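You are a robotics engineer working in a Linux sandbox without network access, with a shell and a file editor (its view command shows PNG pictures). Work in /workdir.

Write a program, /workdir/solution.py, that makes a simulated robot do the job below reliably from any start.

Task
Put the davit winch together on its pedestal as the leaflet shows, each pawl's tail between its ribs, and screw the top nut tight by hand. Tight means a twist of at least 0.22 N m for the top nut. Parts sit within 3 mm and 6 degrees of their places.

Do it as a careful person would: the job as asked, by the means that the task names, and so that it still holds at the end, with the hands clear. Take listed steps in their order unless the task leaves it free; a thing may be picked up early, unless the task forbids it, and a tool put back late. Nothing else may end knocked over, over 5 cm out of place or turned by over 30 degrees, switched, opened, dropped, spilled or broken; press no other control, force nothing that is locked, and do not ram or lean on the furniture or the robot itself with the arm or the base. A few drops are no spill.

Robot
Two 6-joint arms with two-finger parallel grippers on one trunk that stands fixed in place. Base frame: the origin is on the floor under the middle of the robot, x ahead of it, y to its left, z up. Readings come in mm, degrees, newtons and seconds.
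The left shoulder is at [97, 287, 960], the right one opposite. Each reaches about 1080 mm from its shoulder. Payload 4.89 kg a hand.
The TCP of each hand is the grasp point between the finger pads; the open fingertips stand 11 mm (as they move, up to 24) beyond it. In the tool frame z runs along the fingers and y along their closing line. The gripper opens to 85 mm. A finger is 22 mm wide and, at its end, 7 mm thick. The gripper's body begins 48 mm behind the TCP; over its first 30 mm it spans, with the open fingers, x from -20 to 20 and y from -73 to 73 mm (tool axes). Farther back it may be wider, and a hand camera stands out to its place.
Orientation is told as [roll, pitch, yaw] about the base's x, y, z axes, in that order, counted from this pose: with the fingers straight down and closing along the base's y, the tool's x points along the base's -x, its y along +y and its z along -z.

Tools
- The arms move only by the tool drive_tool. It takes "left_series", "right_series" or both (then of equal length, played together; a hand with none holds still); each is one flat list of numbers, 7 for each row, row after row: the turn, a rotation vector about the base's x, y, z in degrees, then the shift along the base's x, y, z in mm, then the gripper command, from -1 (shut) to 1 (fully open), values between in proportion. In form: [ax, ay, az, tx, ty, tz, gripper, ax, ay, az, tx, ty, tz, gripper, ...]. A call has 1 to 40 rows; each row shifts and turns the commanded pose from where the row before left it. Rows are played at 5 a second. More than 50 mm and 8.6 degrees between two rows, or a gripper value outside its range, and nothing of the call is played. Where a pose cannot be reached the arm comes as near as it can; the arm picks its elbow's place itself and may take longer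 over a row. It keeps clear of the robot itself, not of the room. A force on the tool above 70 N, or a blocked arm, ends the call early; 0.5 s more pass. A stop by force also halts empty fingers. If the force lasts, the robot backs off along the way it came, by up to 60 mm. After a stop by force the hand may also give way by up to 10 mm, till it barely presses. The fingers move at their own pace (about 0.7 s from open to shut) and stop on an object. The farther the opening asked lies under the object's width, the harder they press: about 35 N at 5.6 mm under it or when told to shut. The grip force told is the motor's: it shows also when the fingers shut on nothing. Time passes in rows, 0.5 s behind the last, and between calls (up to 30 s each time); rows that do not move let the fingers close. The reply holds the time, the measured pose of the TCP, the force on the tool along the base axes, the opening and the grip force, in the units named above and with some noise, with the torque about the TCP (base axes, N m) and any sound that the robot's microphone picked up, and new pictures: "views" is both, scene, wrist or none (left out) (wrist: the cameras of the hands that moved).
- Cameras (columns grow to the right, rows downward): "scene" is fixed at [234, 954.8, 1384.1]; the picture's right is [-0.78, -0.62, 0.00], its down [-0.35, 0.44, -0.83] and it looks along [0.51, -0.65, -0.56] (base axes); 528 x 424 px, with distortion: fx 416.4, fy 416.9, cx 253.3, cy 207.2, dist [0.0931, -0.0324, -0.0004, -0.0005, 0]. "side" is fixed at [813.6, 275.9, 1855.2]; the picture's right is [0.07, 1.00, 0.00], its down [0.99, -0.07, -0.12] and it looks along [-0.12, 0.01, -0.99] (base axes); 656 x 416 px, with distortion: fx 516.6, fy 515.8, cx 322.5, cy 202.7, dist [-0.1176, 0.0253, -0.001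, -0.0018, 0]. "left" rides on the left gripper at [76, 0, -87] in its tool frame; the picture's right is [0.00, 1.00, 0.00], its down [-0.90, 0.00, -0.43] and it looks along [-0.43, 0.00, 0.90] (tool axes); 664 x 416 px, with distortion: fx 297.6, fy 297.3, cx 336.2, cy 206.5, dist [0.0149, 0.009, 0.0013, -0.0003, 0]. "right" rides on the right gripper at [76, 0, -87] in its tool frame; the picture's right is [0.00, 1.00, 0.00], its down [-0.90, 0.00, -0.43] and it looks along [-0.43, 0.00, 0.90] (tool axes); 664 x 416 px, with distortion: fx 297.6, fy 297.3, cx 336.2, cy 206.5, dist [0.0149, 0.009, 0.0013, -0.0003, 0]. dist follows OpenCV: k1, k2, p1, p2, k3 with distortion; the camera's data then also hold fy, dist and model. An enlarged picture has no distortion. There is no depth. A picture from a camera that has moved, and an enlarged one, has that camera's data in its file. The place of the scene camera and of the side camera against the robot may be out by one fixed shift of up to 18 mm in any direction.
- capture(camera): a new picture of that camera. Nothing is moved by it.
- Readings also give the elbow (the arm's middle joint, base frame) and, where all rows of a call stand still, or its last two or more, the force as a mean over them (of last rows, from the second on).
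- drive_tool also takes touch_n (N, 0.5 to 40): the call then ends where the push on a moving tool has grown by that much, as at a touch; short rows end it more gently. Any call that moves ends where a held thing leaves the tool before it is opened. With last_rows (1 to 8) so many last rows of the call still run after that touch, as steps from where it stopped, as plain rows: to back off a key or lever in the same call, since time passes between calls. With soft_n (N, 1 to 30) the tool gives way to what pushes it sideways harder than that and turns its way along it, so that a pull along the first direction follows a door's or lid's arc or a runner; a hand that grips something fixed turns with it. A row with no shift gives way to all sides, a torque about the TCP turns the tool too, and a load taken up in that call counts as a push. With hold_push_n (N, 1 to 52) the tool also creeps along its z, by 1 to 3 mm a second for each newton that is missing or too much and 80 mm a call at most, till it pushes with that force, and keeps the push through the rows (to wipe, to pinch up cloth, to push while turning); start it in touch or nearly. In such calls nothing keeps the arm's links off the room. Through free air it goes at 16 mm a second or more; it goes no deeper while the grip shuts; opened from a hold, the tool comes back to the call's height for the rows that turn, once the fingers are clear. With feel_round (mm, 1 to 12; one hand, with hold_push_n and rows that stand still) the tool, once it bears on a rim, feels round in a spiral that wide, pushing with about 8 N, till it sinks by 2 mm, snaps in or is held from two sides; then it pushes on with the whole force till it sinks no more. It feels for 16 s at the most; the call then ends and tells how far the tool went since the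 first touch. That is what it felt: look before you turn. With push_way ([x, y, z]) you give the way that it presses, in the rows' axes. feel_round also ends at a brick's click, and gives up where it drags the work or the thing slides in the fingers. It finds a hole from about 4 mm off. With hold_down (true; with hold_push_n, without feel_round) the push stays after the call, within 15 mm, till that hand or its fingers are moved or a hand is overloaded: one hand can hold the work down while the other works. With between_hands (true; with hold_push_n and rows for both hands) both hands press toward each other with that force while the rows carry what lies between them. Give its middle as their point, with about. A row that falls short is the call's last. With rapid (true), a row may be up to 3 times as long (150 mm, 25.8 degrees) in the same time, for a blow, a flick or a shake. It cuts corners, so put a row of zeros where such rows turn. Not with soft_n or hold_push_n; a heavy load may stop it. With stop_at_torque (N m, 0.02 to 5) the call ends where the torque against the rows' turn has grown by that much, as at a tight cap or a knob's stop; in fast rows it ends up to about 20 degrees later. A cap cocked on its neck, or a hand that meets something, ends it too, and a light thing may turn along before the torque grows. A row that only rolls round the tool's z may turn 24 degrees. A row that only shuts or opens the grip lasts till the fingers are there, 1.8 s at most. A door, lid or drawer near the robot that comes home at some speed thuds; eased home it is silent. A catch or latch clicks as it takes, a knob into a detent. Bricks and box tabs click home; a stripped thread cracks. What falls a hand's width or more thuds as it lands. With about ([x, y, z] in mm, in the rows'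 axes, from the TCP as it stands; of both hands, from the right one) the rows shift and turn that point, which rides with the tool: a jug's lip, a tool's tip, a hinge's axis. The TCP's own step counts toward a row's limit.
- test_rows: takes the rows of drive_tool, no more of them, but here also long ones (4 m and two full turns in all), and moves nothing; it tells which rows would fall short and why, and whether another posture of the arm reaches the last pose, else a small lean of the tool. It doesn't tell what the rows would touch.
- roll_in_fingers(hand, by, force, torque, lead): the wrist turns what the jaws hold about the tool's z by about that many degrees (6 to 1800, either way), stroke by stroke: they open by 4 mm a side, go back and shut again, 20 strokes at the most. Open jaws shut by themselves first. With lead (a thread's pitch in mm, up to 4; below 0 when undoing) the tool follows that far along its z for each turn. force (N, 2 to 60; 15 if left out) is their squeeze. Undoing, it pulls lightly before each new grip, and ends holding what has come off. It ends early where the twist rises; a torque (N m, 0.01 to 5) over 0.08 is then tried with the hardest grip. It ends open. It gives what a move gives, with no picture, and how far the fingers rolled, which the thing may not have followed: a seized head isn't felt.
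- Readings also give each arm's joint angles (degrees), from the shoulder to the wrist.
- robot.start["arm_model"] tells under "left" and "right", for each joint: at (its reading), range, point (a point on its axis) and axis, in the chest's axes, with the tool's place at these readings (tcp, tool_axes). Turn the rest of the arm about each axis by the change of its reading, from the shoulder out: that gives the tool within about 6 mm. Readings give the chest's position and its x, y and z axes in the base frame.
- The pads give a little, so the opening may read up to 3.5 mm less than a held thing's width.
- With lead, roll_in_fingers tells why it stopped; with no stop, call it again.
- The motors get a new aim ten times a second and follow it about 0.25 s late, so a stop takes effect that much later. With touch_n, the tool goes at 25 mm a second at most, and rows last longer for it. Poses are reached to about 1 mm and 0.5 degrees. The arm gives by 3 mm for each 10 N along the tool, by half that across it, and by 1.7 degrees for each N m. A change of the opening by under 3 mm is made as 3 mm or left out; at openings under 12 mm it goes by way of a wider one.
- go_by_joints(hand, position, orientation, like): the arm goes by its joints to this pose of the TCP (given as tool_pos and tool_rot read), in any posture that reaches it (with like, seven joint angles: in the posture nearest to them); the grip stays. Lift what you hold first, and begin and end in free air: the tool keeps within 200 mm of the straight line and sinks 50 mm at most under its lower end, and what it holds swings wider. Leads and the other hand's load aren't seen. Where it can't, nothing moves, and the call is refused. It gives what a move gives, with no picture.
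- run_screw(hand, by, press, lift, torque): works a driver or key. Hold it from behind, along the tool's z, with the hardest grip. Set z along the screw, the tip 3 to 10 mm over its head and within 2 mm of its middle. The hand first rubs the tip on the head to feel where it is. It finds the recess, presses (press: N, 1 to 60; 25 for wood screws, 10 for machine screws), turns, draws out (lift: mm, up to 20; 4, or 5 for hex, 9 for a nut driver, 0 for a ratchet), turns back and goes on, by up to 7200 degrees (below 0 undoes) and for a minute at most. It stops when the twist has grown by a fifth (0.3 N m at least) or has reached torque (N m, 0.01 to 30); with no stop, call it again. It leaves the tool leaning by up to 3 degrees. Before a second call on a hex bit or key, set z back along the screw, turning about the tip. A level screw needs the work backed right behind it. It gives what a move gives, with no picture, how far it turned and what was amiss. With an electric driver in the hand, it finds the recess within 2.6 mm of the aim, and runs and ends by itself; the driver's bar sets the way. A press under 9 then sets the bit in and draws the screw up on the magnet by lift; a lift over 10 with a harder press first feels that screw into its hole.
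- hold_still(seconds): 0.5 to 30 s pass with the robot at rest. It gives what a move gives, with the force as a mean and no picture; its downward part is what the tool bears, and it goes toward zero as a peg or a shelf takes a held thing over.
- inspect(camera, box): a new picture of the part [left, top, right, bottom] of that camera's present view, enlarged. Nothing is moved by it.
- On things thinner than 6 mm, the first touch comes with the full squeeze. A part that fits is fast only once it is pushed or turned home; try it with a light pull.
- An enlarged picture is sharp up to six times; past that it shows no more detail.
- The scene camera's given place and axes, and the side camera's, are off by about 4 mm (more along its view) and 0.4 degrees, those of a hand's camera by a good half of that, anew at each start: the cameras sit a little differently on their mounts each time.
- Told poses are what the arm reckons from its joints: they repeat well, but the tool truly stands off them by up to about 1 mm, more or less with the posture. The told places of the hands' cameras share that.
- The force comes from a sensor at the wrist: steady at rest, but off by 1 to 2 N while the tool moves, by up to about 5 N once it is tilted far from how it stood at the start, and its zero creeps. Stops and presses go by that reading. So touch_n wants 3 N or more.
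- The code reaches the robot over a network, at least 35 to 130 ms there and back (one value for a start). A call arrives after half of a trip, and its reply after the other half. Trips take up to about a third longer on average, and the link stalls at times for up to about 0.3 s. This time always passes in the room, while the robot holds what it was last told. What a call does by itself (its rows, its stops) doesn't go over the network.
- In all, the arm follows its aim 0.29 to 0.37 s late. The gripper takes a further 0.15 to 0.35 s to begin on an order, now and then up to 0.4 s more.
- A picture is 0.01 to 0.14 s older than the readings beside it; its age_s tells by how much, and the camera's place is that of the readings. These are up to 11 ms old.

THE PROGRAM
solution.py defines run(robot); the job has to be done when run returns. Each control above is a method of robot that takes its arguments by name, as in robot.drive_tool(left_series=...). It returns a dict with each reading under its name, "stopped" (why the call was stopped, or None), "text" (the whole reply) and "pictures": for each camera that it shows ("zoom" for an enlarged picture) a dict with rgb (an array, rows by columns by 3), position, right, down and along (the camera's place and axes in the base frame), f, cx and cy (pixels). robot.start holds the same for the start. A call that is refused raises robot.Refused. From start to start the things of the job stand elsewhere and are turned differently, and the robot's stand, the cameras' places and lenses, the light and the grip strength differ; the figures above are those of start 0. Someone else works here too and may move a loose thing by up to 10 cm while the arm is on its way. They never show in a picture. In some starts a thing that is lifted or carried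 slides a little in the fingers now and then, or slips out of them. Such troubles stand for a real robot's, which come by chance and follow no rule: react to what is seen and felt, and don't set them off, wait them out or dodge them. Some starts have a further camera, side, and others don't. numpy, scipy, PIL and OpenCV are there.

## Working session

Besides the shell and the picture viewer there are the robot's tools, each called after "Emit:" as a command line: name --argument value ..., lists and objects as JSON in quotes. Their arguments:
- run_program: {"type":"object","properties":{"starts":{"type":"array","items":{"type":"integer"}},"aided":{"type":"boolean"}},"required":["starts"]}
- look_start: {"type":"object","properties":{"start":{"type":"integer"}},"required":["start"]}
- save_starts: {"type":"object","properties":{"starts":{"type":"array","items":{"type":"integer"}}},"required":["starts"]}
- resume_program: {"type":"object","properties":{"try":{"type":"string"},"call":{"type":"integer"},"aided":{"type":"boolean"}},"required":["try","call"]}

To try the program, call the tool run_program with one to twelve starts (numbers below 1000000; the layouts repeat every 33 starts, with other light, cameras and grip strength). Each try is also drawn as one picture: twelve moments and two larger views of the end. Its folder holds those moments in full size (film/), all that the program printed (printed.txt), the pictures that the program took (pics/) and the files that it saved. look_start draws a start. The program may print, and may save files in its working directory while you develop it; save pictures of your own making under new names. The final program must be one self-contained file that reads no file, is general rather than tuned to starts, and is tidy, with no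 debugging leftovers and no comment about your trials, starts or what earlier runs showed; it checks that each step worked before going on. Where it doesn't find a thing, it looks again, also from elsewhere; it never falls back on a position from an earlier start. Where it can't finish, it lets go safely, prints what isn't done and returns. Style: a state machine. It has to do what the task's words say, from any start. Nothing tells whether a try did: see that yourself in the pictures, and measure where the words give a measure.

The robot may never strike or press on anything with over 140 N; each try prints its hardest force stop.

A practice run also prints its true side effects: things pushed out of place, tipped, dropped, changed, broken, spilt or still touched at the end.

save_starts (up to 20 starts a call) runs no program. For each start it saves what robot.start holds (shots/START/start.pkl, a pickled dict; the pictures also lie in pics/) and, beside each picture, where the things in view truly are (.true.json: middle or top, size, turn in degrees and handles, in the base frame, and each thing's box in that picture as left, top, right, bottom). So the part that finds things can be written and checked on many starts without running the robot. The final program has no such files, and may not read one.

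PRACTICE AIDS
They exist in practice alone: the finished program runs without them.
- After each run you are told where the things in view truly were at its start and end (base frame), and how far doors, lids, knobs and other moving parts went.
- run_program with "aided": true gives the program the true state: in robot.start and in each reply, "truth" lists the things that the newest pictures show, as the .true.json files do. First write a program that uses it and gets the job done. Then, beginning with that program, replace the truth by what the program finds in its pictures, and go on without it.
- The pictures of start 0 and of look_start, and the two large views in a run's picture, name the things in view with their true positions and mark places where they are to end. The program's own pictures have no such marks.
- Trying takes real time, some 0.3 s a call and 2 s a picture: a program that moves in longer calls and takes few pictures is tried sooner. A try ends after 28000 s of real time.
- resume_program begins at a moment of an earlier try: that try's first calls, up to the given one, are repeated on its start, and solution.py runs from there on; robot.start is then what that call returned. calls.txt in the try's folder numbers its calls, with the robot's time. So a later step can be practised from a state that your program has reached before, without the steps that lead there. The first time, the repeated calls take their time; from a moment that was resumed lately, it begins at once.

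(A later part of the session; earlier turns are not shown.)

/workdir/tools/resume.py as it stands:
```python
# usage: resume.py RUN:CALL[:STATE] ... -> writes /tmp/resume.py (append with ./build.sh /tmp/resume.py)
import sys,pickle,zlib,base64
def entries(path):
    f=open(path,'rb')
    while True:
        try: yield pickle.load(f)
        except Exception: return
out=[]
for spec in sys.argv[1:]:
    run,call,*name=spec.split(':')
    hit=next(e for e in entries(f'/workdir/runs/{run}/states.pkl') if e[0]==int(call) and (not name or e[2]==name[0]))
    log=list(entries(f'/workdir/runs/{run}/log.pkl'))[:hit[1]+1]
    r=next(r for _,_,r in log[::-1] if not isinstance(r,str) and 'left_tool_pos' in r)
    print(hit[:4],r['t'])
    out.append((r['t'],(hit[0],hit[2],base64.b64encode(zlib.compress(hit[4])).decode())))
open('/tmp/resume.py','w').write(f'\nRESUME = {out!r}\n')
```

```bash
cd /workdir; cat src/f_plan.py; cat tools/bench.py; grep -n "bench\|BENCH" src/*.py tools/t11.py tools/t13.py tools/rp.py tools/resume.py | grep -v "^src/e_site\|^src/b_parts"
```

```text
# ------------------------------------------------------------------------------ planning

TRAVEL_ROOM = 22
HOVER = 45.0
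YAWS = np.arange(0.0, 360.0, 15.0)


def stack(poses):
    return np.array([pose.t for pose in poses]), np.array([pose.R for pose in poses])


def route(arm, goal, relief, load=()):
    """Way-points that go up, across and down to the goal. A load is kept as low as the bench allows."""
    points = np.vstack([*hand_points(round(arm.width)), *load])
    t, R = stack(arm.swing(arm.tool, goal))
    rows = np.arange(len(t))
    if load:
        t[1:-1, 2] = t[:, 2].min()
    for _ in range(4):
        room = np.minimum(relief.room(t, R, points, TRAVEL_ROOM), relief.arm_room(arm, t, R))
        needed = t[:, 2] + np.maximum(TRAVEL_ROOM - room, 0)
        ramps = needed - (25 if load else 10) * np.abs(rows[:, None] - rows)
        t[:, 2] = ramps.max(1)
        for _ in range(60):
            too_far = arm.posture(t, R)[0] < 4
            t[too_far] += 4 * unit((arm.base - t[too_far]) * (1, 1, 0))
    return [Pose(*pair) for pair in zip(t, R)] + [goal]


def viewpoint(arm, site, points, distance, dislike):
    """A tool pose from which the camera sees the points, or None.

    dislike gives a cost for lines of sight with their tool positions and orientations.
    """
    relief, middle = site.relief(), points.mean(0)
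    yaw, lean, stretch = np.array(list(itertools.product(YAWS, range(-20, 60, 10), (1, 1.3, 1.7)))).T
    R = hand_turn(yaw, lean)
    sight = R @ about_y(-15) @ UP
    eye = middle - sight * (distance * stretch)[:, None]
    t = eye - R @ arm.mount.t
    hand = np.vstack(hand_points(round(arm.width)))
    usable = (arm.reaches(t, R, 20) & (relief.room(t, R, hand, TRAVEL_ROOM) > TRAVEL_ROOM)
              & (relief.arm_room(arm, t, R) > TRAVEL_ROOM))
    cost = dislike(sight, t, R) + 2 * (stretch - 1) + arm.effort(arm.tool, t, R) / 250
    best, least = None, np.inf
    for k in sorted(np.flatnonzero(usable), key=lambda k: cost[k]):
        if cost[k] >= least:
            break
        total = cost[k] + 5 * (1 - in_sight(points, eye[k], site.bodies()).mean())
        if total < least:
            best, least = Pose(t[k], R[k]), total
    return best


def slant(wanted, unlike=()):
    """A dislike of lines of sight that aren't so far from the vertical, or are near some others."""
    def dislike(sight, t, R):
        repeats = sum(2 * np.exp(-(angle_between(sight, other) / 25) ** 2) for other in unlike)
        return ((angle_between(sight, -UP) - wanted) / 20) ** 2 + repeats
    return dislike


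@dataclass
class Grip:
    """How an arm takes a part and seats it.

    source is the part's pose where it lies, hold the tool's pose in the part's frame, spin the
    part's turn on its seat, and drop how far above the seat the fingers have to let go.
    """
    arm: Arm
    step: Step
    source: Pose
    hold: Pose
    spin: float
    drop: float
    cost: float


def gap(kind, room):
    return min(kind.width + 2 * room, FULL_OPENING)


def fills_hand(kind):
    return gap(kind, 2) == FULL_OPENING


def way_in(kind, R):
    """From a hold to where the open fingers go up and down: a ring that fills the hand is left sideways."""
    return unit(R[..., 0] * (-1, -1, 0)) * 26.0 * fills_hand(kind)


@lru_cache(maxsize=None)
def holds(kind):
    """Tool poses in a part's frame that pinch enough of its rim, with their costs, the best first."""
    tip, found = fingertip(kind.width), []
    rim = np.stack(np.meshgrid((-1.5, 0, 1.5), 0, np.arange(0.125, kind.height, 0.25), indexing="ij"), -1)[:, 0]
    for lean, inset, low in itertools.product(range(-70, 71, 10), (2.5, 5.5, 8.5, PAD_HALF_WIDTH),
                                              (-6, -3, -1, 0.3, 1.2, 2.2, 3.5, 6, 9)):
        if (low < 1 and kind.footprint > kind.radius + 1 or fills_hand(kind) and (inset < 8 or low < -3)
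                or kind is NUT and (lean, inset) != (0, PAD_HALF_WIDTH)):
            continue
        # The pads' lowest corners stand inset from the part's axis and low over its underside.
        R, side = hand_turn(0, lean), math.copysign(1, lean)
        hold = Pose(np.array([side * inset, 0, low]) - R @ (-side * PAD_HALF_WIDTH, 0, tip), R)
        touch = hold.inverse() @ rim
        on_pad = (np.abs(touch[..., 0]) < PAD_HALF_WIDTH) & (touch[..., 2] < tip) & (touch[..., 2] > tip - 36)
        bite = on_pad.sum(1).min() / 4
        if bite >= 2.5:
            x, _, z = touch[on_pad].mean(0)
            cost = (2.5 * (1 - min(bite / min(kind.height, 14), 1)) + 0.5 * ((36 - lean) / 36) ** 2
                    + 0.5 * (lean / 40) ** 2 + 0.3 * (x / PAD_HALF_WIDTH) ** 2 + 0.3 * math.exp((z - tip) / 4))
            found.append((cost, hold))
    return sorted(found, key=lambda entry: entry[0])


def tightness(relief, kind, where, t, R, opening):
    """For holds on a part at some pose: a cost for how closely the hand passes things, inf if it hits one."""
    (pads, rest), shut = hand_points(round(opening)), hand_points(round(kind.width))[0]
    aside, t, R = way_in(kind, R) @ where.R.T, where @ t, where.R @ R
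    cost = np.where((relief.room(t, R, shut, 1.5) > 0.7) & (R[:, 2, 2] < -0.3), 0.0, np.inf)
    for share in (0, 0.5, 1) if aside.any() else (0,):
        free = np.isfinite(cost)
        at, axes = t[free] + share * aside[free], R[free]
        clear = (relief.room(at, axes, pads, 1.5) > 0.7) & (relief.room(at, axes, rest, 4) > 4)
        close = (relief.room(at, axes, pads, 4) < 0.7) * 0.3 + (relief.room(at, axes, rest, 10) < 8) * 0.3
        cost[free] = np.where(clear, np.maximum(cost[free], close), np.inf)
    return cost + 6 * R[:, 2, 1] ** 2 + 0.2 * (1 + R[:, 2, 2]), t, R


def strain(arm, relief, t, R, lift):
    """A cost for how near the end of its reach an arm works at poses and straight above them, inf beyond it."""
    spare = np.minimum(arm.posture(t, R)[0], arm.posture(t + lift * UP, R)[0])
    possible = arm.reaches(t, R) & arm.reaches(t + lift * UP, R) & (relief.arm_room(arm, t, R) > 0)
    return np.where(possible, np.exp(-np.maximum(spare, 0) / 20), np.inf)


def seating(relief, seat, kind, t, R):
    """For holds on a part at its seat: their costs, the tool's poses, and the drop that they need."""
    for drop in (0.0, 2.0, 4.0) if kind.round and kind is not NUT else (0.0,):
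        cost, *poses = tightness(relief, kind, seat.raised(drop), t, R, gap(kind, 3))
        if np.isfinite(cost).any():
            break
    return cost + 0.15 * drop, poses, drop


def plan_grip(arms, site, part, step):
    """The best grip that suits both the place where a part lies and its seat, or None."""
    kind, relief, best = part.kind, site.relief(but=part), None
    yaws = np.array(kind.grip_yaws or YAWS, float)
    same_turn = np.zeros((len(yaws),) * 2) if kind.round else np.where(np.eye(len(yaws)), 0, np.inf)
    for (cost, hold), where in itertools.product(holds(kind), part.ways_up):
        if best and cost > best.cost - 0.2:
            break
        t, R = about_z(yaws) @ hold.t + kind.middle, about_z(yaws) @ hold.R
        at_part, *lying = tightness(relief, kind, where, t, R, gap(kind, 4.5))
        if np.isinf(at_part).all():
            continue
        at_seat, seated, drop = seating(relief, site.pedestal @ step.seat, kind, t, R)
        for arm in arms:
            take = at_part + strain(arm, relief, *lying, 60) + arm.effort(arm.tool, *lying) / 400
            give = at_seat + strain(arm, relief, *seated, step.lift)
            roll = np.abs(arm.posture(*lying)[1][:, None] - arm.posture(*seated)[1])
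            total = cost + take[:, None] + give + roll / 500 + same_turn
            i, j = np.unravel_index(total.argmin(), total.shape)
            if total[i, j] < (best.cost if best else np.inf):
                best = Grip(arm, step, where, Pose(t[i], R[i]), yaws[j] - yaws[i], drop, total[i, j])
    return best


def still_suits(site, grip):
    """Whether a part that has swung in the fingers can be seated as it is held now."""
    step, relief = grip.step, site.relief()
    hold = placed(0, 0, 0, grip.spin) @ grip.hold
    cost, poses, _ = seating(relief, site.pedestal @ step.seat.raised(1), step.kind, hold.t[None], hold.R[None])
    return bool(np.isfinite(cost + strain(grip.arm, relief, *poses, step.lift)))


def plan_press(arms, relief, top, opening):
    """An arm and a tool pose, as upright as can be, that put the fingertips on either side of a point."""
    pads, rest = hand_points(round(opening))
    yaw, lean = np.array(list(itertools.product(YAWS, range(0, 51, 10))), float).T
    R = hand_turn(yaw, lean)
    t = top + PAD_HALF_WIDTH * R[..., 0] * (lean > 0)[:, None] - fingertip(opening) * R[..., 2]
    clear = (relief.room(t, R, pads, 1) > 0.7) & (relief.room(t, R, rest, 4) > 4)
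    costs = np.array([np.where(clear, lean / 10 + strain(arm, relief, t, R, HOVER) + arm.effort(arm.tool, t, R) / 200, np.inf)
                      for arm in arms])
    if np.isinf(costs).all():
        raise Trouble("there is no way to press the part home")
    which, k = np.unravel_index(costs.argmin(), costs.shape)
    return arms[which], Pose(t[k], R[k])


def open_places(site, part):
    """A few poses on the boards with room all round for a part, those near the pedestal first."""
    relief, found = site.relief(but=part), []
    grid = site.bench @ np.array([(x, side * y, BOARD) for x in range(-100, 101, 10)
                                  for y in range(160, 341, 10) for side in (1, -1)], float)
    grid = grid[np.argsort(np.linalg.norm(grid - site.pedestal.t, axis=1))]
    for room in (40, 25, 12):
        for point in grid[relief.over(grid, round(part.kind.extent) + room) > -1]:
            if all(np.linalg.norm(point - other) > 90 for other in found):
                found.append(point)
    return [Pose(point - part.kind.hull[:, 2].min() * UP, site.bench.R) for point in found[:4]]


def plan_relay(arms, site, part, step):
    """A grip that sets a part down on a board so that another grip can seat it, or None."""
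    kind = part.kind
    for place, yaw in itertools.product(open_places(site, part), (0,) if kind.round else range(0, 360, 45)):
        rest = place @ placed(0, 0, 0, yaw)
        onward = plan_grip(arms, site, Part(kind, Fit(rest, None)), step)
        grip = onward and onward.cost < 3 and plan_grip(arms, site, part, Step(kind, site.pedestal.inverse() @ rest, 0))
        if grip:
            return grip
    return None


def standoff(site, step, grip):
    """A tool pose just over the seat, or beside it, from which the held part and its guide both show."""
    arm, kind, relief = grip.arm, step.kind, site.relief()
    seat, bodies = site.pedestal @ step.seat, site.screens()
    above = (seat @ placed(0, 0, 0, grip.spin)).raised(step.clear + 12)
    hand, load = np.vstack(hand_points(round(arm.width))), grip.hold.inverse() @ kind.hull
    best, least = above @ grip.hold, np.inf
    for aside in np.vstack([np.zeros(3), *(hoop(distance, 0, 12) for distance in (15, 28, 45, 80))]):
        part = above.shifted(aside)
        tool = part @ grip.hold
        way, R = tool.t - np.linspace(0, 0.8, 5)[:, None] * aside, np.tile(tool.R, (5, 1, 1))
        if not arm.reaches(way, R).all() or relief.room(way, R, np.vstack([hand, load]), 1.5).min() < 3:
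            continue
        eye, screens = (tool @ arm.mount).t, [*bodies, (kind.shape, part), (finger_shape(round(arm.width)), tool)]
        shown = [in_sight(points, eye, screens).mean()
                 for points in (seat @ step.mouth, part @ hoop(kind.radius, kind.height))]
        cost = np.linalg.norm(aside) / 100 - 2 * sum(shown) + (relief.room(way[:1], R[:1], load, 10)[0] < 3)
        if cost < least:
            best, least = tool, cost
    return best


import sys,time; sys.path.insert(0,'/workdir/tools')
from rp import *
import glob,os
def true_bench(s):
    T=truth(s); sp=[p for k,p,t in T if k is SPACER][0]; return Pose(sp.t-(0,0,9),sp.R@about_z(90))@Pose((44.5,282,0))
if __name__=='__main__':
  for run in sorted(glob.glob('/workdir/runs/03[345]_*')):
    run=os.path.basename(run); S=states(run); e=[e for e in S if e[2]=='CHOOSE'][0]
    job=thaw(e[4],None); B=true_bench(int(run.split('start')[1]))
    print(run,(B.inverse()@job.site.bench).t[:2].round(1),round((B.inverse()@job.site.bench).yaw,1),'ped',(B.inverse()@job.site.pedestal).t[:2].round(0))
src/a_geometry.py:4:hand, a grip and a lean are planned against a height map of the bench. The held part and the
src/f_plan.py:13:    """Way-points that go up, across and down to the goal. A load is kept as low as the bench allows."""
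src/f_plan.py:196:    grid = site.bench @ np.array([(x, side * y, BOARD) for x in range(-100, 101, 10)
src/f_plan.py:203:    return [Pose(point - part.kind.hull[:, 2].min() * UP, site.bench.R) for point in found[:4]]
src/g_job.py:72:        """Move an arm over the bench to a goal, once the other one is out of its way."""
src/g_job.py:131:        views = list(filter(None, (self.look_down(site.bench @ (*place, BOARD), slant(0)) for place in places)))
src/g_job.py:132:        site.fit_bench(views)
src/g_job.py:135:        trace([(p.kind.name, (site.bench.inverse() @ p.fit.pose.t).round(), round(p.fit.support, 2)) for p in site.loose])
src/g_job.py:151:        """Pictures round the place where a part was last seen, and then of the whole bench."""
src/g_job.py:158:        places = [self.site.bench @ (x, y, BOARD) for x in (-105, 105) for y in (-560, -380, -190, 0, 190, 380, 560)]
src/g_job.py:229:        trace("at", self.site.bench.inverse() @ fit.pose.t, "tilt", fit.pose.tilt)
src/g_job.py:282:        """Set the held part down at a pose on the bench, by touch."""
tools/t11.py:7:    site=Site(placed(*p['centre'][:2],725,p['yaw']+90),0); site.bench=Pose((*B.t[:2],725),B.R)
```

```bash
cd /workdir
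cat tools/ed.py; cat tools/rp.py; cat tools/t11.py; cat src/zz_dev.py
```

```text
def sub(p,old,new):
    p='/workdir/src/'+p; s=open(p).read(); assert old in s,(p,old); open(p,'w').write(s.replace(old,new))
def between(p,a,b,new):
    p='/workdir/src/'+p; s=open(p).read(); i=s.index(a); j=s.index(b,i) if b else len(s); open(p,'w').write(s[:i]+new+s[j:])
# usage: rp.py RUN CALL NSTATES [cols] : replay states from a call, draw the fits -> v/rp.png
from viz import *
import lib
def states(run):
    f=open(f'/workdir/runs/{run}/states.pkl','rb'); L=[]
    while True:
        try: L.append(pickle.load(f))
        except Exception: return L
_logs={}
def job_at(run,call,name=None):
    e=[e for e in states(run) if e[0]==call and name in (None,e[2])][0]
    r=_logs.get(run) or Replay(run); _logs.clear(); _logs[run]=r; r.count=e[1]
    return thaw(e[4],r),State[e[2]],r
VIEWS=[]
_ph=Arm.photograph
def ph(s,*a,**k):
    v=_ph(s,*a,**k); v.items={}; v.call=s.robot.count; VIEWS.append(v); return v
Arm.photograph=ph
_refine,_fits=View.refine,View.fits
def key(body,prior): return (id(body[0][0]),tuple((prior.pose.t/12).round()))
def refine(s,body,start,prior,others=(),*a,**k):
    f=_refine(s,body,start,prior,others,*a,**k)
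    if hasattr(s,'items'): s.items[key(body,prior)]=(body,f,others)
    return f
def fits(s,body,prior,reach,guesses=(),others=(),*a,**k):
    F=_fits(s,body,prior,reach,guesses,others,*a,**k)
    if hasattr(s,'items'): s.items[key(body,prior)]=(body,F[0],others)
    return F
View.refine,View.fits=refine,fits
def sheet(cols=2,out='/workdir/v/rp.png',plain=False):
    ims=[]
    for v in VIEWS:
        if plain: ims.append(draw(v,[],str(v.call)))
        ims.append(draw(v,[(b,f.pose,o) for b,f,o in v.items.values()],'%d '%v.call+' '.join('%.2f'%f.support for b,f,o in v.items.values())))
    cv2.imwrite(out,tile(ims,cols,664,416))
if __name__=='__main__':
    job,st,r=job_at(sys.argv[1],int(sys.argv[2]))
    try:
        for _ in range(int(sys.argv[3])):
            print(r.count,st.name); st=job.advance(st)
            if st is State.DONE: break
    except Diverged as e: print('diverged',e)
    sheet(int(sys.argv[4]) if len(sys.argv)>4 else 2,plain=len(sys.argv)>5)
from viz import *
def site_of(s):
    T=truth(s); sp=[p for k,p,t in T if k is SPACER][0]; B=Pose(sp.t-(0,0,9),sp.R@about_z(90))@Pose((44.5,282,0))
    T+=[(FEEDER,B@placed(95.5,-335,29,180),0),(SHAFT,B@placed(-29.5,-350,59),0),(NUT,B@placed(-19.5,153,9),0)]
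    J=json.load(open(f'/workdir/shots/{s}/pics/000_scene.true.json'))['things']
    p=[t for t in J if 'pedestal' in t['name']][0]
    site=Site(placed(*p['centre'][:2],725,p['yaw']+90),0); site.bench=Pose((*B.t[:2],725),B.R)
    site.loose=[Part(k,Fit(P if not t else P.raised(max(0,741-P.t[2])*(k is not DRUM)),spread(1,1))) for k,P,t in T]
    return site
class R: pass
for s in map(int,sys.argv[1:]):
    r=R(); r.start=start(s); arms=[Arm(r,'left'),Arm(r,'right')]; site=site_of(s); out=[]; t0=time.time()
    for step in STEPS:
        c=[(plan_grip(arms,site,p,step),p) for p in site.loose if p.kind is step.kind]; c=[x for x in c if x[0]] 
        if c:
            g,p=min(c,key=lambda x:x[0].cost); h=g.hold
            lean=math.degrees(math.asin(h.R[2,0])); low=(h@hand_points(round(step.kind.width))[0])[:,2].min()
            out.append('%s:%s %d/%.1f%s c%.1f'%(step.kind.name[:3],g.arm.name[0],round(lean),low,'d%d'%g.drop if g.drop else '',g.cost))
        else: p=[p for p in site.loose if p.kind is step.kind][0]; out.append(step.kind.name+':NONE')
        site.loose.remove(p); site.seated.append((step.kind,step.seat))
    print(s,'%.0fs'%(time.time()-t0),' | '.join(out))


# ======================================================= development only
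import pickle, traceback, time as _time, base64, io, zlib
np.set_printoptions(precision=2, suppress=True, linewidth=200)


def _fmt(x):
    if isinstance(x, (float, np.floating)):
        return "%.2f" % x
    if isinstance(x, (list, tuple)):
        return "(" + " ".join(_fmt(y) for y in x) + ")"
    return str(x)


_out, _print = None, print


def trace(*a):
    _print("     ", *[_fmt(x) for x in a], file=_out, flush=True)


def print(*a):
    _print(*a)
    if _out:
        _print("!!", *a, file=_out, flush=True)


def _pack(reply):
    out = dict(reply); out["pictures"] = {}
    for k, p in (reply.get("pictures") or {}).items():
        q = dict(p); q["png"] = cv2.imencode(".png", q.pop("rgb"))[1].tobytes(); out["pictures"][k] = q
    return out


class _Recorder:
    def __init__(self, robot):
        self._robot, self.start, self.Refused = robot, robot.start, robot.Refused
        self._file = open("log.pkl", "wb"); self.count = 0; self.t = 0; self.began = _time.time()
        pickle.dump(("start", {}, _pack(robot.start)), self._file); self._file.flush()

    def __getattr__(self, name):
        if name.startswith("_"):
        def call(**kw):
            self.count += 1
            if _time.time() - self.began > LIMIT:
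                raise RuntimeError("watchdog")
            try:
                reply = getattr(self._robot, name)(**kw)
            except self.Refused as e:
                pickle.dump((name, kw, "REFUSED " + str(e)), self._file); self._file.flush(); raise
            pickle.dump((name, kw, _pack(reply)), self._file); self._file.flush()
            self.t = reply.get("t", self.t)
            if "thud" in reply["text"] or "crack" in reply["text"]:
                trace("SOUND", self.count, [l for l in reply["text"].splitlines() if "thud" in l or "crack" in l])
            return reply
        return call


_CONST = {k: v for k, v in list(globals().items()) if isinstance(v, Kind)}
_CONST.update({"step%d" % i: s for i, s in enumerate(STEPS)})
_CLASSES = {k: v for k, v in list(globals().items()) if isinstance(v, type) and v.__module__ == Job.__module__}


class _P(pickle.Pickler):
    def persistent_id(self, o):
        if isinstance(o, (Kind, Step)):
            return next((k for k, v in _CONST.items() if v is o), None)
        if isinstance(o, type) and _CLASSES.get(o.__name__) is o:
            return "class " + o.__name__
        if o is self.robot:
            return "robot"
        if isinstance(o, np.ndarray) and o.size > 20000:
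            return "none"


class _U(pickle.Unpickler):
    def persistent_load(self, k):
        return self.robot if k == "robot" else None if k == "none" else _CLASSES[k[6:]] if k.startswith("class ") else _CONST[k]


def freeze(job):
    f = io.BytesIO(); p = _P(f); p.robot = job.robot; p.dump(job); return f.getvalue()


def _blank():
    global Arm
    real, Arm = Arm, lambda *a: None
    try:
        return Job(None)
    finally:
        Arm = real


def thaw(blob, robot):
    u = _U(io.BytesIO(blob)); u.robot = robot; job = u.load()
    if job.grip and not hasattr(job.grip, "step"):
        job.arm = job.grip.arm
        job.grip.step = job.todo[0] if job.todo else STEPS[-1]
    for fresh, old in ((Site(Pose(), 0), job.site), (_blank(), job)):
        for k, v in vars(fresh).items():
            if old is not None and not hasattr(old, k):
                setattr(old, k, v)
    return job


RESUME = None
LIMIT = 4200
STOP_AFTER = None
EXPERIMENT = None


def _states(job, state, robot, base, file):
    while state is not State.DONE:
        if STOP_AFTER is not None and len(STEPS) - len(job.todo) >= STOP_AFTER:
            break
        pickle.dump((base + robot.count, robot.count, state.name, len(STEPS) - len(job.todo), freeze(job)), file); file.flush()
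        _print("[%d] t%.0f %s %s" % (base + robot.count, robot.t, state.name, job.step.kind.name if job.todo else ""), file=_out, flush=True)
        state = job.advance(state)


def run(robot):
    global _out
    t0, _out = _time.time(), open("trace.txt", "w")
    robot = _Recorder(robot)
    try:
        if RESUME:
            base, name, blob = min(RESUME, key=lambda e: abs(e[0] - robot.start.get("t", e[0])))[1]
            job, state = thaw(zlib.decompress(base64.b64decode(blob)), robot), State[name]
        else:
            base, job, state = 0, Job(robot), State.FIND_PEDESTAL
        if EXPERIMENT:
            state = EXPERIMENT(job, robot) or State.DONE
        _states(job, state, robot, base, open("states.pkl", "wb"))
    except Exception:
        print(traceback.format_exc())
    print("real time", round(_time.time() - t0), "cpu", round(_time.process_time()))
```

```bash
cd /workdir; cat src/a_geometry.py src/c_vision.py
```

```text
"""Put the davit winch together on its pedestal and screw the top nut tight.

The parts are found by matching their edges in the hand cameras' pictures. For each one a
hand, a grip and a lean are planned against a height map of the bench. The held part and the
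pedestal are then measured in one picture, the part is lowered by touch, and a last picture
checks its seat. Lengths are in mm, angles in degrees, forces in newtons.
"""

import itertools
import math
from collections import Counter
from contextlib import suppress
from dataclasses import dataclass, field
from enum import Enum, auto
from functools import cached_property, lru_cache, reduce

import cv2
import numpy as np
from numpy.lib.stride_tricks import sliding_window_view
from scipy.optimize import least_squares
from scipy.spatial.transform import Rotation

# ------------------------------------------------------------------------------ geometry

UP = np.array([0.0, 0.0, 1.0])
FINGERS_DOWN = np.diag([-1.0, 1.0, -1.0])


def turn(vector):
    """The rotation matrix (or matrices) of a rotation vector in degrees."""
    return Rotation.from_rotvec(np.asarray(vector, float), degrees=True).as_matrix()


def turn_vector(matrix):
    return Rotation.from_matrix(matrix).as_rotvec(degrees=True)


def about_z(angle):
    return turn(np.multiply.outer(angle, UP))


def about_y(angle):
    return turn(np.multiply.outer(angle, [0.0, 1.0, 0.0]))


def unit(v):
    v = np.asarray(v, float)
    return v / (np.linalg.norm(v, axis=-1, keepdims=True) + 1e-12)


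def wrap(angle):
    return (angle + 180.0) % 360.0 - 180.0


def angle_between(directions, other):
    return np.degrees(np.arccos(np.clip(directions @ other, -1, 1)))


def shortest_turn(a, b):
    """The rotation vector that takes direction a to direction b."""
    axis = np.cross(a, b)
    return unit(axis) * math.degrees(math.atan2(np.linalg.norm(axis), np.dot(a, b)))


class Pose:
    """A rigid placement: the turn R, then the shift t."""

    def __init__(self, t=(0.0, 0.0, 0.0), R=None):
        self.t = np.array(t, float)
        self.R = np.eye(3) if R is None else np.array(R, float)

    def __matmul__(self, other):
        if isinstance(other, Pose):
            return Pose(self.R @ other.t + self.t, self.R @ other.R)
        return np.asarray(other, float) @ self.R.T + self.t

    def inverse(self):
        return Pose(-self.R.T @ self.t, self.R.T)

    def shifted(self, by):
        return Pose(self.t + by, self.R)

    def raised(self, by):
        return self.shifted(UP * by)

    def turned(self, vector, about=None):
        """Turned about the outer frame's axes, round a point (its own origin if none)."""
        R, about = turn(vector), self.t if about is None else about
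        return Pose(R @ (self.t - about) + about, R @ self.R)

    def nudged(self, step):
        return self.turned(step[3:]).shifted(step[:3])

    def minus(self, other):
        """The nudge that takes the other pose to this one."""
        return np.r_[self.t - other.t, turn_vector(self.R @ other.R.T)]

    def levelled(self):
        return self.turned(shortest_turn(self.R[:, 2], UP))

    @property
    def yaw(self):
        R = self.levelled().R
        return math.degrees(math.atan2(R[1, 0], R[0, 0]))

    @property
    def tilt(self):
        return float(np.linalg.norm(shortest_turn(self.R[:, 2], UP)))


def placed(x, y, z, yaw=0.0):
    return Pose((x, y, z), about_z(yaw))


def spread(shift, angle, axes=None):
    """A pose covariance from standard deviations along and about the given axes."""
    axes = np.kron(np.eye(2), np.eye(3) if axes is None else axes)
    sigma = np.r_[np.broadcast_to(shift, 3), np.broadcast_to(angle, 3)]
    return axes @ np.diag(sigma ** 2.0) @ axes.T


class Shape:
    """A body as a camera sees it: sharp edges, round flanks, and solids that hide things.

    Each row of edge data holds a point, its tangent and the share of that edge that is
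    really there: the circle through a gear's tips is an edge only along the teeth.
    """

    def __init__(self, spacing=1.5):
        self.spacing = spacing
        self.sharp = np.zeros((0, 7))
        self.flanks, self.tubes, self.boxes = [], [], []

    def _add(self, points, tangents, share=1.0):
        self.sharp = np.vstack([self.sharp, np.c_[points, tangents, np.full(len(points), share)]])
        return self

    def circle(self, radius, z, at=(0, 0), arc=(0, 360), share=1.0):
        span = math.radians(arc[1] - arc[0])
        n = max(int(span * radius / self.spacing), int(span * 3))
        a = math.radians(arc[0]) + span * (np.arange(n) + 0.5) / n
        c, s = np.cos(a), np.sin(a)
        return self._add(np.c_[at[0] + radius * c, at[1] + radius * s, np.full(n, z)],
                         np.c_[-s, c, np.zeros(n)], share)

    def line(self, *corners):
        for a, b in zip(np.array(corners, float), np.array(corners[1:], float)):
            n = max(1, round(np.linalg.norm(b - a) / self.spacing))
            self._add(a + np.outer((np.arange(n) + 0.5) / n, b - a), np.tile(unit(b - a), (n, 1)))
        return self

    def rectangle(self, x0, x1, y0, y1, z):
        return self.line((x0, y0, z), (x1, y0, z), (x1, y1, z), (x0, y1, z), (x0, y0, z))

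    def flank(self, radius, z0, z1, at=(0, 0)):
        self.flanks.append((*at, radius, z0, z1, self.spacing))
        return self

    def tube(self, inner, outer, z0, z1, at=(0, 0)):
        self.tubes.append((*at, inner, outer, z0, z1))
        return self

    def box(self, low, high):
        self.boxes.append((np.minimum(low, high), np.maximum(low, high)))
        return self

    def corners(self):
        """For each solid, points round its rims or at its corners."""
        return ([np.vstack([hoop(outer, z0, 36), hoop(outer, z1, 36), hoop(inner, z0)]) + (x, y, 0)
                 for x, y, inner, outer, z0, z1 in self.tubes]
                + [np.array(list(itertools.product(*zip(low, high))), float) for low, high in self.boxes])

    def edges(self, eye):
        """The data of all edges, with the flanks' outlines as seen from the eye."""
        rows = [self.sharp]
        for x, y, radius, z0, z1, spacing in self.flanks:
            away = math.hypot(eye[0] - x, eye[1] - y)
            n = int((z1 - z0) * away / math.hypot(away, eye[2] - z1) / spacing) if away > radius else 0
            for side in (1, -1) if n else ():
                a = math.atan2(eye[1] - y, eye[0] - x) + side * math.acos(radius / away)
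                row = np.tile([x + radius * math.cos(a), y + radius * math.sin(a), 0, *UP, 1], (n, 1))
                row[:, 2] = z0 + (z1 - z0) * (np.arange(n) + 0.5) / n
                rows.append(row)
        return np.vstack(rows)

    def hides(self, points, eye, grow):
        """Which points the solids, grown by a margin, hide from the eye."""
        hidden = np.zeros(len(points), bool)
        (px, py, pz), ray = points.T, (eye - points).T
        ray[np.abs(ray) < 1e-9] = 1e-9
        if self.tubes:
            x, y, inner, outer, z0, z1 = np.array(self.tubes).T[..., None]
            lo, hi = np.clip(np.sort([(z0 - grow - pz) / ray[2], (z1 + grow - pz) / ray[2]], axis=0), 0, 1)
            nearest = np.clip(((x - px) * ray[0] + (y - py) * ray[1]) / (ray[0] ** 2 + ray[1] ** 2), lo, hi)
            r = [np.hypot(px - x + s * ray[0], py - y + s * ray[1]) for s in (nearest, lo, hi)]
            walled = (np.maximum(r[1], r[2]) > inner - grow) | (inner == 0)
            hidden |= ((hi > lo) & (r[0] < outer + grow) & walled).any(0)
        if self.boxes:
            enter, leave = 0.0, 1.0
            for (low, high), start, step in zip(np.array(self.boxes).T[..., None], points.T, ray):
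                a, b = (low - grow - start) / step, (high + grow - start) / step
                enter, leave = np.maximum(enter, np.minimum(a, b)), np.minimum(leave, np.maximum(a, b))
            hidden |= (enter < leave).any(0)
        return hidden


def in_sight(points, eye, bodies, grow=-0.3):
    """Which points the eye sees past some placed shapes."""
    clear = np.ones(len(points), bool)
    for shape, pose in bodies:
        back = pose.inverse()
        clear &= ~shape.hides(back @ points, back @ eye, grow)
    return clear


def hoop(radius, z=0.0, count=24):
    return about_z(np.arange(count) * 360 / count)[:, :, 0] * radius + z * UP


# -------------------------------------------------------------------------------- vision


# The parts' colours as tints against the picture's brightness, and how far these scatter.
COLOURS = {
    "white": ((0.05, 0.01, 0.55), (0.20, 0.08, 0.30)),
    "steel": ((0.05, 0.04, -0.45), (0.22, 0.08, 0.35)),
    "dark": ((-0.03, 0.0, -0.80), (0.22, 0.08, 0.30)),
    "brass": ((1.15, 0.33, -0.55), (0.30, 0.10, 0.60)),
    "red": ((1.25, -0.23, -0.15), (0.35, 0.12, 0.50)),
    "blue": ((-0.98, 0.05, -0.25), (0.30, 0.12, 0.50)),
}


@dataclass
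class Fit:
    """A measured pose, its covariance, and the share of the expected edges that were seen."""
    pose: Pose
    cov: np.ndarray
    support: float = 0.0

    def loosened(self, shift, angle, axes=None):
        return Fit(self.pose, self.cov + spread(shift, angle, axes), self.support)

    def seen_from(self, frame):
        """The same fit, told in another frame."""
        both = np.kron(np.eye(2), frame.R)
        return Fit(frame.inverse() @ self.pose, both.T @ self.cov @ both, self.support)

    def disagreement(self, other):
        """How many standard deviations lie between two fits."""
        gap = other.pose.minus(self.pose)
        return math.sqrt(gap @ np.linalg.solve(self.cov + other.cov, gap))

    def fused(self, other):
        gain = self.cov @ np.linalg.inv(self.cov + other.cov)
        return Fit(self.pose.nudged(gain @ other.pose.minus(self.pose)), self.cov - gain @ self.cov, other.support)


def tint(rgb):
    """Colour as logarithms: red over blue, green over the two others, and brightness."""
    red, green, blue = np.moveaxis(np.log(np.asarray(rgb, np.float32) + 8), -1, 0)
    return np.stack([red - blue, green - (red + blue) / 2, (red + green + blue) / 3], -1)


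def annulus(inner, outer):
    """A kernel that averages over a ring, with radii in cells."""
    n = math.ceil(outer)
    radius = np.hypot(*np.mgrid[-n:n + 1, -n:n + 1])
    kernel = np.clip(outer + 0.5 - radius, 0, 1) * np.clip(radius - inner + 0.5, 0, 1)
    return (kernel / kernel.sum()).astype(np.float32)


def rim_match(field_, radius):
    """How well a circle, with a radius in cells, agrees with a grain field at each place."""
    weight = annulus(radius - 0.5, radius + 0.5)
    n = len(weight) // 2
    angle = 2 * np.arctan2(*np.mgrid[-n:n + 1, -n:n + 1])
    return sum(cv2.filter2D(field_[..., k], -1, weight * wave(angle)) for k, wave in enumerate((np.cos, np.sin)))


def peaks(score, gap, count, least):
    """Indices of the highest values of a map, some cells apart."""
    score, found = score.copy(), []
    while len(found) < count and score.max() > least:
        at = np.unravel_index(score.argmax(), score.shape)
        found.append(at)
        score[..., max(at[-2] - gap, 0):at[-2] + gap + 1, max(at[-1] - gap, 0):at[-1] + gap + 1] = least
    return found


def pedestal_guesses(views):
    """Points under a bronze disc on a blue plate, on which the views agree best."""
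    cell = 8.0
    grid = np.stack(np.meshgrid(np.arange(540, 1000, 15.0), np.arange(150, 1250, cell),
                                np.arange(-1000, 1000, cell), indexing="ij"), -1)[..., [1, 2, 0]]
    score = np.zeros(grid.shape[:3])
    for view, level in itertools.product(views, range(len(grid))):
        uv = view.project(grid[level] + 16 * UP)
        warmth = tint(view.sample(uv))[..., 0] * view.inside(uv)
        bronze = cv2.filter2D(np.clip((warmth - 0.6) / 0.25, 0, 1), -1, annulus(0, 50 / cell))
        blue = cv2.filter2D(np.clip((-warmth - 0.2) / 0.2, 0, 1), -1, annulus(62 / cell, 80 / cell))
        score[level] += np.sqrt(np.maximum(bronze * blue, 0))
    return [grid[at] for at in peaks(score, 10, 3, 0.2)]


def grain(image, sigma=0.9, floor=3.0):
    """Edge direction at each pixel as a doubled angle; its size nears 1 at clear edges."""
    smooth = cv2.GaussianBlur(image, (0, 0), sigma)
    gx = cv2.Sobel(smooth, cv2.CV_32F, 1, 0) * (sigma / 8)
    gy = cv2.Sobel(smooth, cv2.CV_32F, 0, 1) * (sigma / 8)
    xx, yy, xy = (gx * gx).sum(2), (gy * gy).sum(2), (gx * gy).sum(2)
    field_ = np.dstack([xx - yy, 2 * xy]) / (xx + yy + floor ** 2)[..., None]
    return cv2.GaussianBlur(field_, (0, 0), 0.8)


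def doubled(normals):
    return np.c_[normals[:, 0] ** 2 - normals[:, 1] ** 2, 2 * normals[:, 0] * normals[:, 1]]


class View:
    """One picture, the camera's pose, and the bodies that may stand in its way."""

    def __init__(self, picture, pose=None, screens=()):
        axes = np.array([picture["right"], picture["down"], picture["along"]]).T
        self.pose = pose or Pose(picture["position"], Rotation.from_matrix(axes).as_matrix())
        self.focal = np.array([picture["f"], picture.get("fy", picture["f"])])
        self.centre = np.array([picture["cx"], picture["cy"]])
        self.dist = np.array(picture.get("dist", np.zeros(5)), float)
        self.image = picture["rgb"].astype(np.float32)
        self.smooth = cv2.GaussianBlur(self.image, (0, 0), 0.9)
        self.size = np.array(self.image.shape[1::-1])
        self.screens = list(screens)
        self.brightness = np.median(tint(self.image[::4, ::4])[..., 2])
        self.noise = np.median(np.linalg.norm(self.smooth[2::4] - self.smooth[:-2:4], axis=2))
        self._grains = {}

    def project(self, points):
        local = (points - self.pose.t) @ self.pose.R
        uv = local[..., :2] / np.maximum(local[..., 2:], 1.0)
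        if self.dist.any():
            r2 = np.minimum((uv * uv).sum(-1, keepdims=True), 2.0)
            uv = uv * (1 + r2 * (self.dist[0] + r2 * self.dist[1]))
        return uv * self.focal + self.centre

    def pixel_size(self, point):
        return float((point - self.pose.t) @ self.pose.R[:, 2]) / self.focal[0]

    def inside(self, uv, border=0):
        return ((uv >= border) & (uv <= self.size - 1 - border)).all(-1)

    def sample(self, uv):
        uv = np.asarray(uv, np.float32)
        return cv2.remap(self.smooth, uv[..., 0], uv[..., 1], cv2.INTER_LINEAR,
                         borderMode=cv2.BORDER_REPLICATE)

    def likeness(self, rgb, colour):
        """How well pixels match a colour, from 0 to 1."""
        typical, scatter = COLOURS[colour]
        return np.exp(-0.5 * (((tint(rgb) - (0, 0, self.brightness) - typical) / scatter) ** 2).sum(-1))

    def shows(self, points, others=()):
        """Which points lie in the picture, clear of the screens and of the other bodies."""
        return self.inside(self.project(points), 3) & in_sight(points, self.pose.t, [*self.screens, *others], 1.0)

    def visible(self, body, pose, others=(), most=1500):
        """The visible edge data of a body (a list of placed shapes), in the body's frame."""
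        eye = pose.inverse() @ self.pose.t
        found = [(where, shape.edges(where.inverse() @ eye)) for shape, where in body]
        edges = np.vstack([np.c_[where @ e[:, :3], e[:, 3:6] @ where.R.T, e[:, 6]] for where, e in found])
        edges = edges[self.inside(self.project(pose @ edges[:, :3]), 3)]
        edges = edges[::1 + len(edges) // most]
        edges = edges[self.shows(pose @ edges[:, :3], others)]
        return edges[in_sight(edges[:, :3], eye, body, -0.3)]

    def trace(self, edges, pose):
        """The pixels of edge points, and the edges' normals there."""
        uv = self.project(pose @ edges[:, :3])
        along = unit(self.project(pose @ (edges[:, :3] + 0.1 * edges[:, 3:6])) - uv)
        return uv, np.c_[-along[:, 1], along[:, 0]]

    def scan(self, body, pose, reach, others=(), span=60):
        """Slide a body across the picture, shrunk till it spans so many pixels; its best score and pose."""
        edges = self.visible(body, pose, others, 350)
        if len(edges) < 15:
            return -1.0, pose
        uv, normals = self.trace(edges, pose)
        pixel = self.pixel_size(pose @ edges[:, :3].mean(0))
        step = int(np.clip(round(np.ptp(uv, axis=0).max() / span), 1, 6))
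        n = min(int(reach / pixel / step) + 1, 100)
        if step not in self._grains:
            whole = self.image[:self.size[1] // step * step, :self.size[0] // step * step]
            small = cv2.resize(whole, None, fx=1 / step, fy=1 / step, interpolation=cv2.INTER_AREA)
            self._grains[step] = np.pad(grain(small), ((102, 102), (102, 102), (0, 0)))
        corner = np.rint((uv + 0.5) / step - 0.5).astype(int) + 102 - n
        windows = sliding_window_view(self._grains[step], (2 * n + 1, 2 * n + 1), (0, 1))
        weights = (doubled(normals) * edges[:, 6:] / edges[:, 6].sum()).astype(np.float32)
        score = np.tensordot(weights, windows[corner[:, 1], corner[:, 0]], 2)
        _, best, _, (u, v) = cv2.minMaxLoc(score)
        return best, pose.shifted(self.pose.R[:, :2] @ (np.array([u - n, v - n]) * step * pixel))

    def nearest_edges(self, uv, normals, reach):
        """Offsets along the normals to the likeliest edge within reach, NaN where there is none."""
        s = np.arange(-round(reach) - 2, round(reach) + 2.01, 0.5)
        at = uv[:, None] + s[None, :, None] * normals[:, None]
        along = 1.5 * normals[:, None, ::-1] * (1, -1)
        before, after = self.sample(at - along), self.sample(at + along)
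        profile = (before + self.sample(at) + after) / 3
        slope, s = np.linalg.norm(profile[:, 4:] - profile[:, :-4], axis=2), s[2:-2]
        left, here, right = slope[:, :-2], slope[:, 1:-1], slope[:, 2:]
        least = np.maximum(np.clip(2 * self.noise, 3, 6), 1.2 * np.linalg.norm(after - before, axis=2)[:, 3:-3])
        merit = np.where((here >= left) & (here > right) & (here > least),
                         np.sqrt(here) * np.exp(-1.5 * (s[1:-1] / reach) ** 2), 0)
        at = np.arange(len(uv)), merit.argmax(1)
        fine = 0.25 * (left[at] - right[at]) / np.minimum(left[at] - 2 * here[at] + right[at], -1e-6)
        return np.where(merit[at] > 0, s[1:-1][at[1]] + fine, np.nan)

    def refine(self, body, start, prior, others=(), widest=10.0):
        """Pull a body's edges onto the picture's, weighed against the prior fit."""
        pose, stiffness = start, np.linalg.inv(prior.cov)
        # The models are good to about 0.15 mm, which in a close picture is more than a pixel.
        scatter = math.hypot(1.0, 0.15 / self.pixel_size(start.t))
        for reach in scatter * np.geomspace(widest / scatter ** 0.5, 2, 6 if widest > 4 else 3):
            edges = self.visible(body, pose, others)
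            if len(edges) < 15:
                return Fit(prior.pose, prior.cov)
            uv, normals = self.trace(edges, pose)
            offset = self.nearest_edges(uv, normals, reach)
            seen, expected = np.isfinite(offset), edges[:, 6].sum()
            goal, normals, edges = (uv + offset[:, None] * normals)[seen], normals[seen], edges[seen]
            for _ in range(3):
                world = pose @ edges[:, :3]
                local = (world - self.pose.t) @ self.pose.R
                miss = ((self.project(world) - goal) * normals).sum(1)
                pull = np.c_[normals, -(normals * local[:, :2]).sum(1) / local[:, 2]]
                pull = (pull * self.focal[0] / local[:, 2:]) @ self.pose.R.T
                jacobian = np.c_[pull, np.cross(world - pose.t, pull) * math.pi / 180]
                # Neighbouring edge points err together, so they count as some forty readings.
                weight = min(1.0, 40 / expected) / (0.6 * scatter) ** 2 / (1 + (miss / max(reach / 3, 0.8 * scatter)) ** 2) ** 2
                information = jacobian.T @ (jacobian * weight[:, None]) + stiffness
                force = jacobian.T @ (weight * miss) + stiffness @ pose.minus(prior.pose)
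                pose = pose.nudged(-np.linalg.solve(information, force))
        return Fit(pose, np.linalg.inv(information), np.exp(-0.5 * (miss / scatter) ** 2).sum() / expected)

    def fits(self, body, prior, reach, guesses=(), others=(), span=60):
        """Fits of a body within reach of the prior pose or of other guesses at it, the best first."""
        scans = [self.scan(body, guess, reach, others, span) for guess in [prior.pose, *guesses]]
        starts = [scans[0][1]]
        for _, pose in sorted(scans[1:], key=lambda scan: -scan[0]):
            if len(starts) < 6 and all(np.linalg.norm(pose.minus(s)) > 10 for s in starts[1:]):
                starts.append(pose)
        fits = [self.refine(body, self.refine(body, start, prior, others).pose, prior, others, 4) for start in starts]
        return sorted(fits, key=lambda fit: -fit.support)

    def locate(self, *arguments, **options):
        return self.fits(*arguments, **options)[0]

    def doubted(self, fit, size):
        """A fit with the doubt added that lies in the camera's pose and in a body's apparent size."""
        sight = fit.pose.t - self.pose.t
        along = np.r_[sight * 0.05 / size, 0, 0, 0]
        return Fit(fit.pose, fit.cov + np.outer(along, along), fit.support).loosened(0.25, 0.4)
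```

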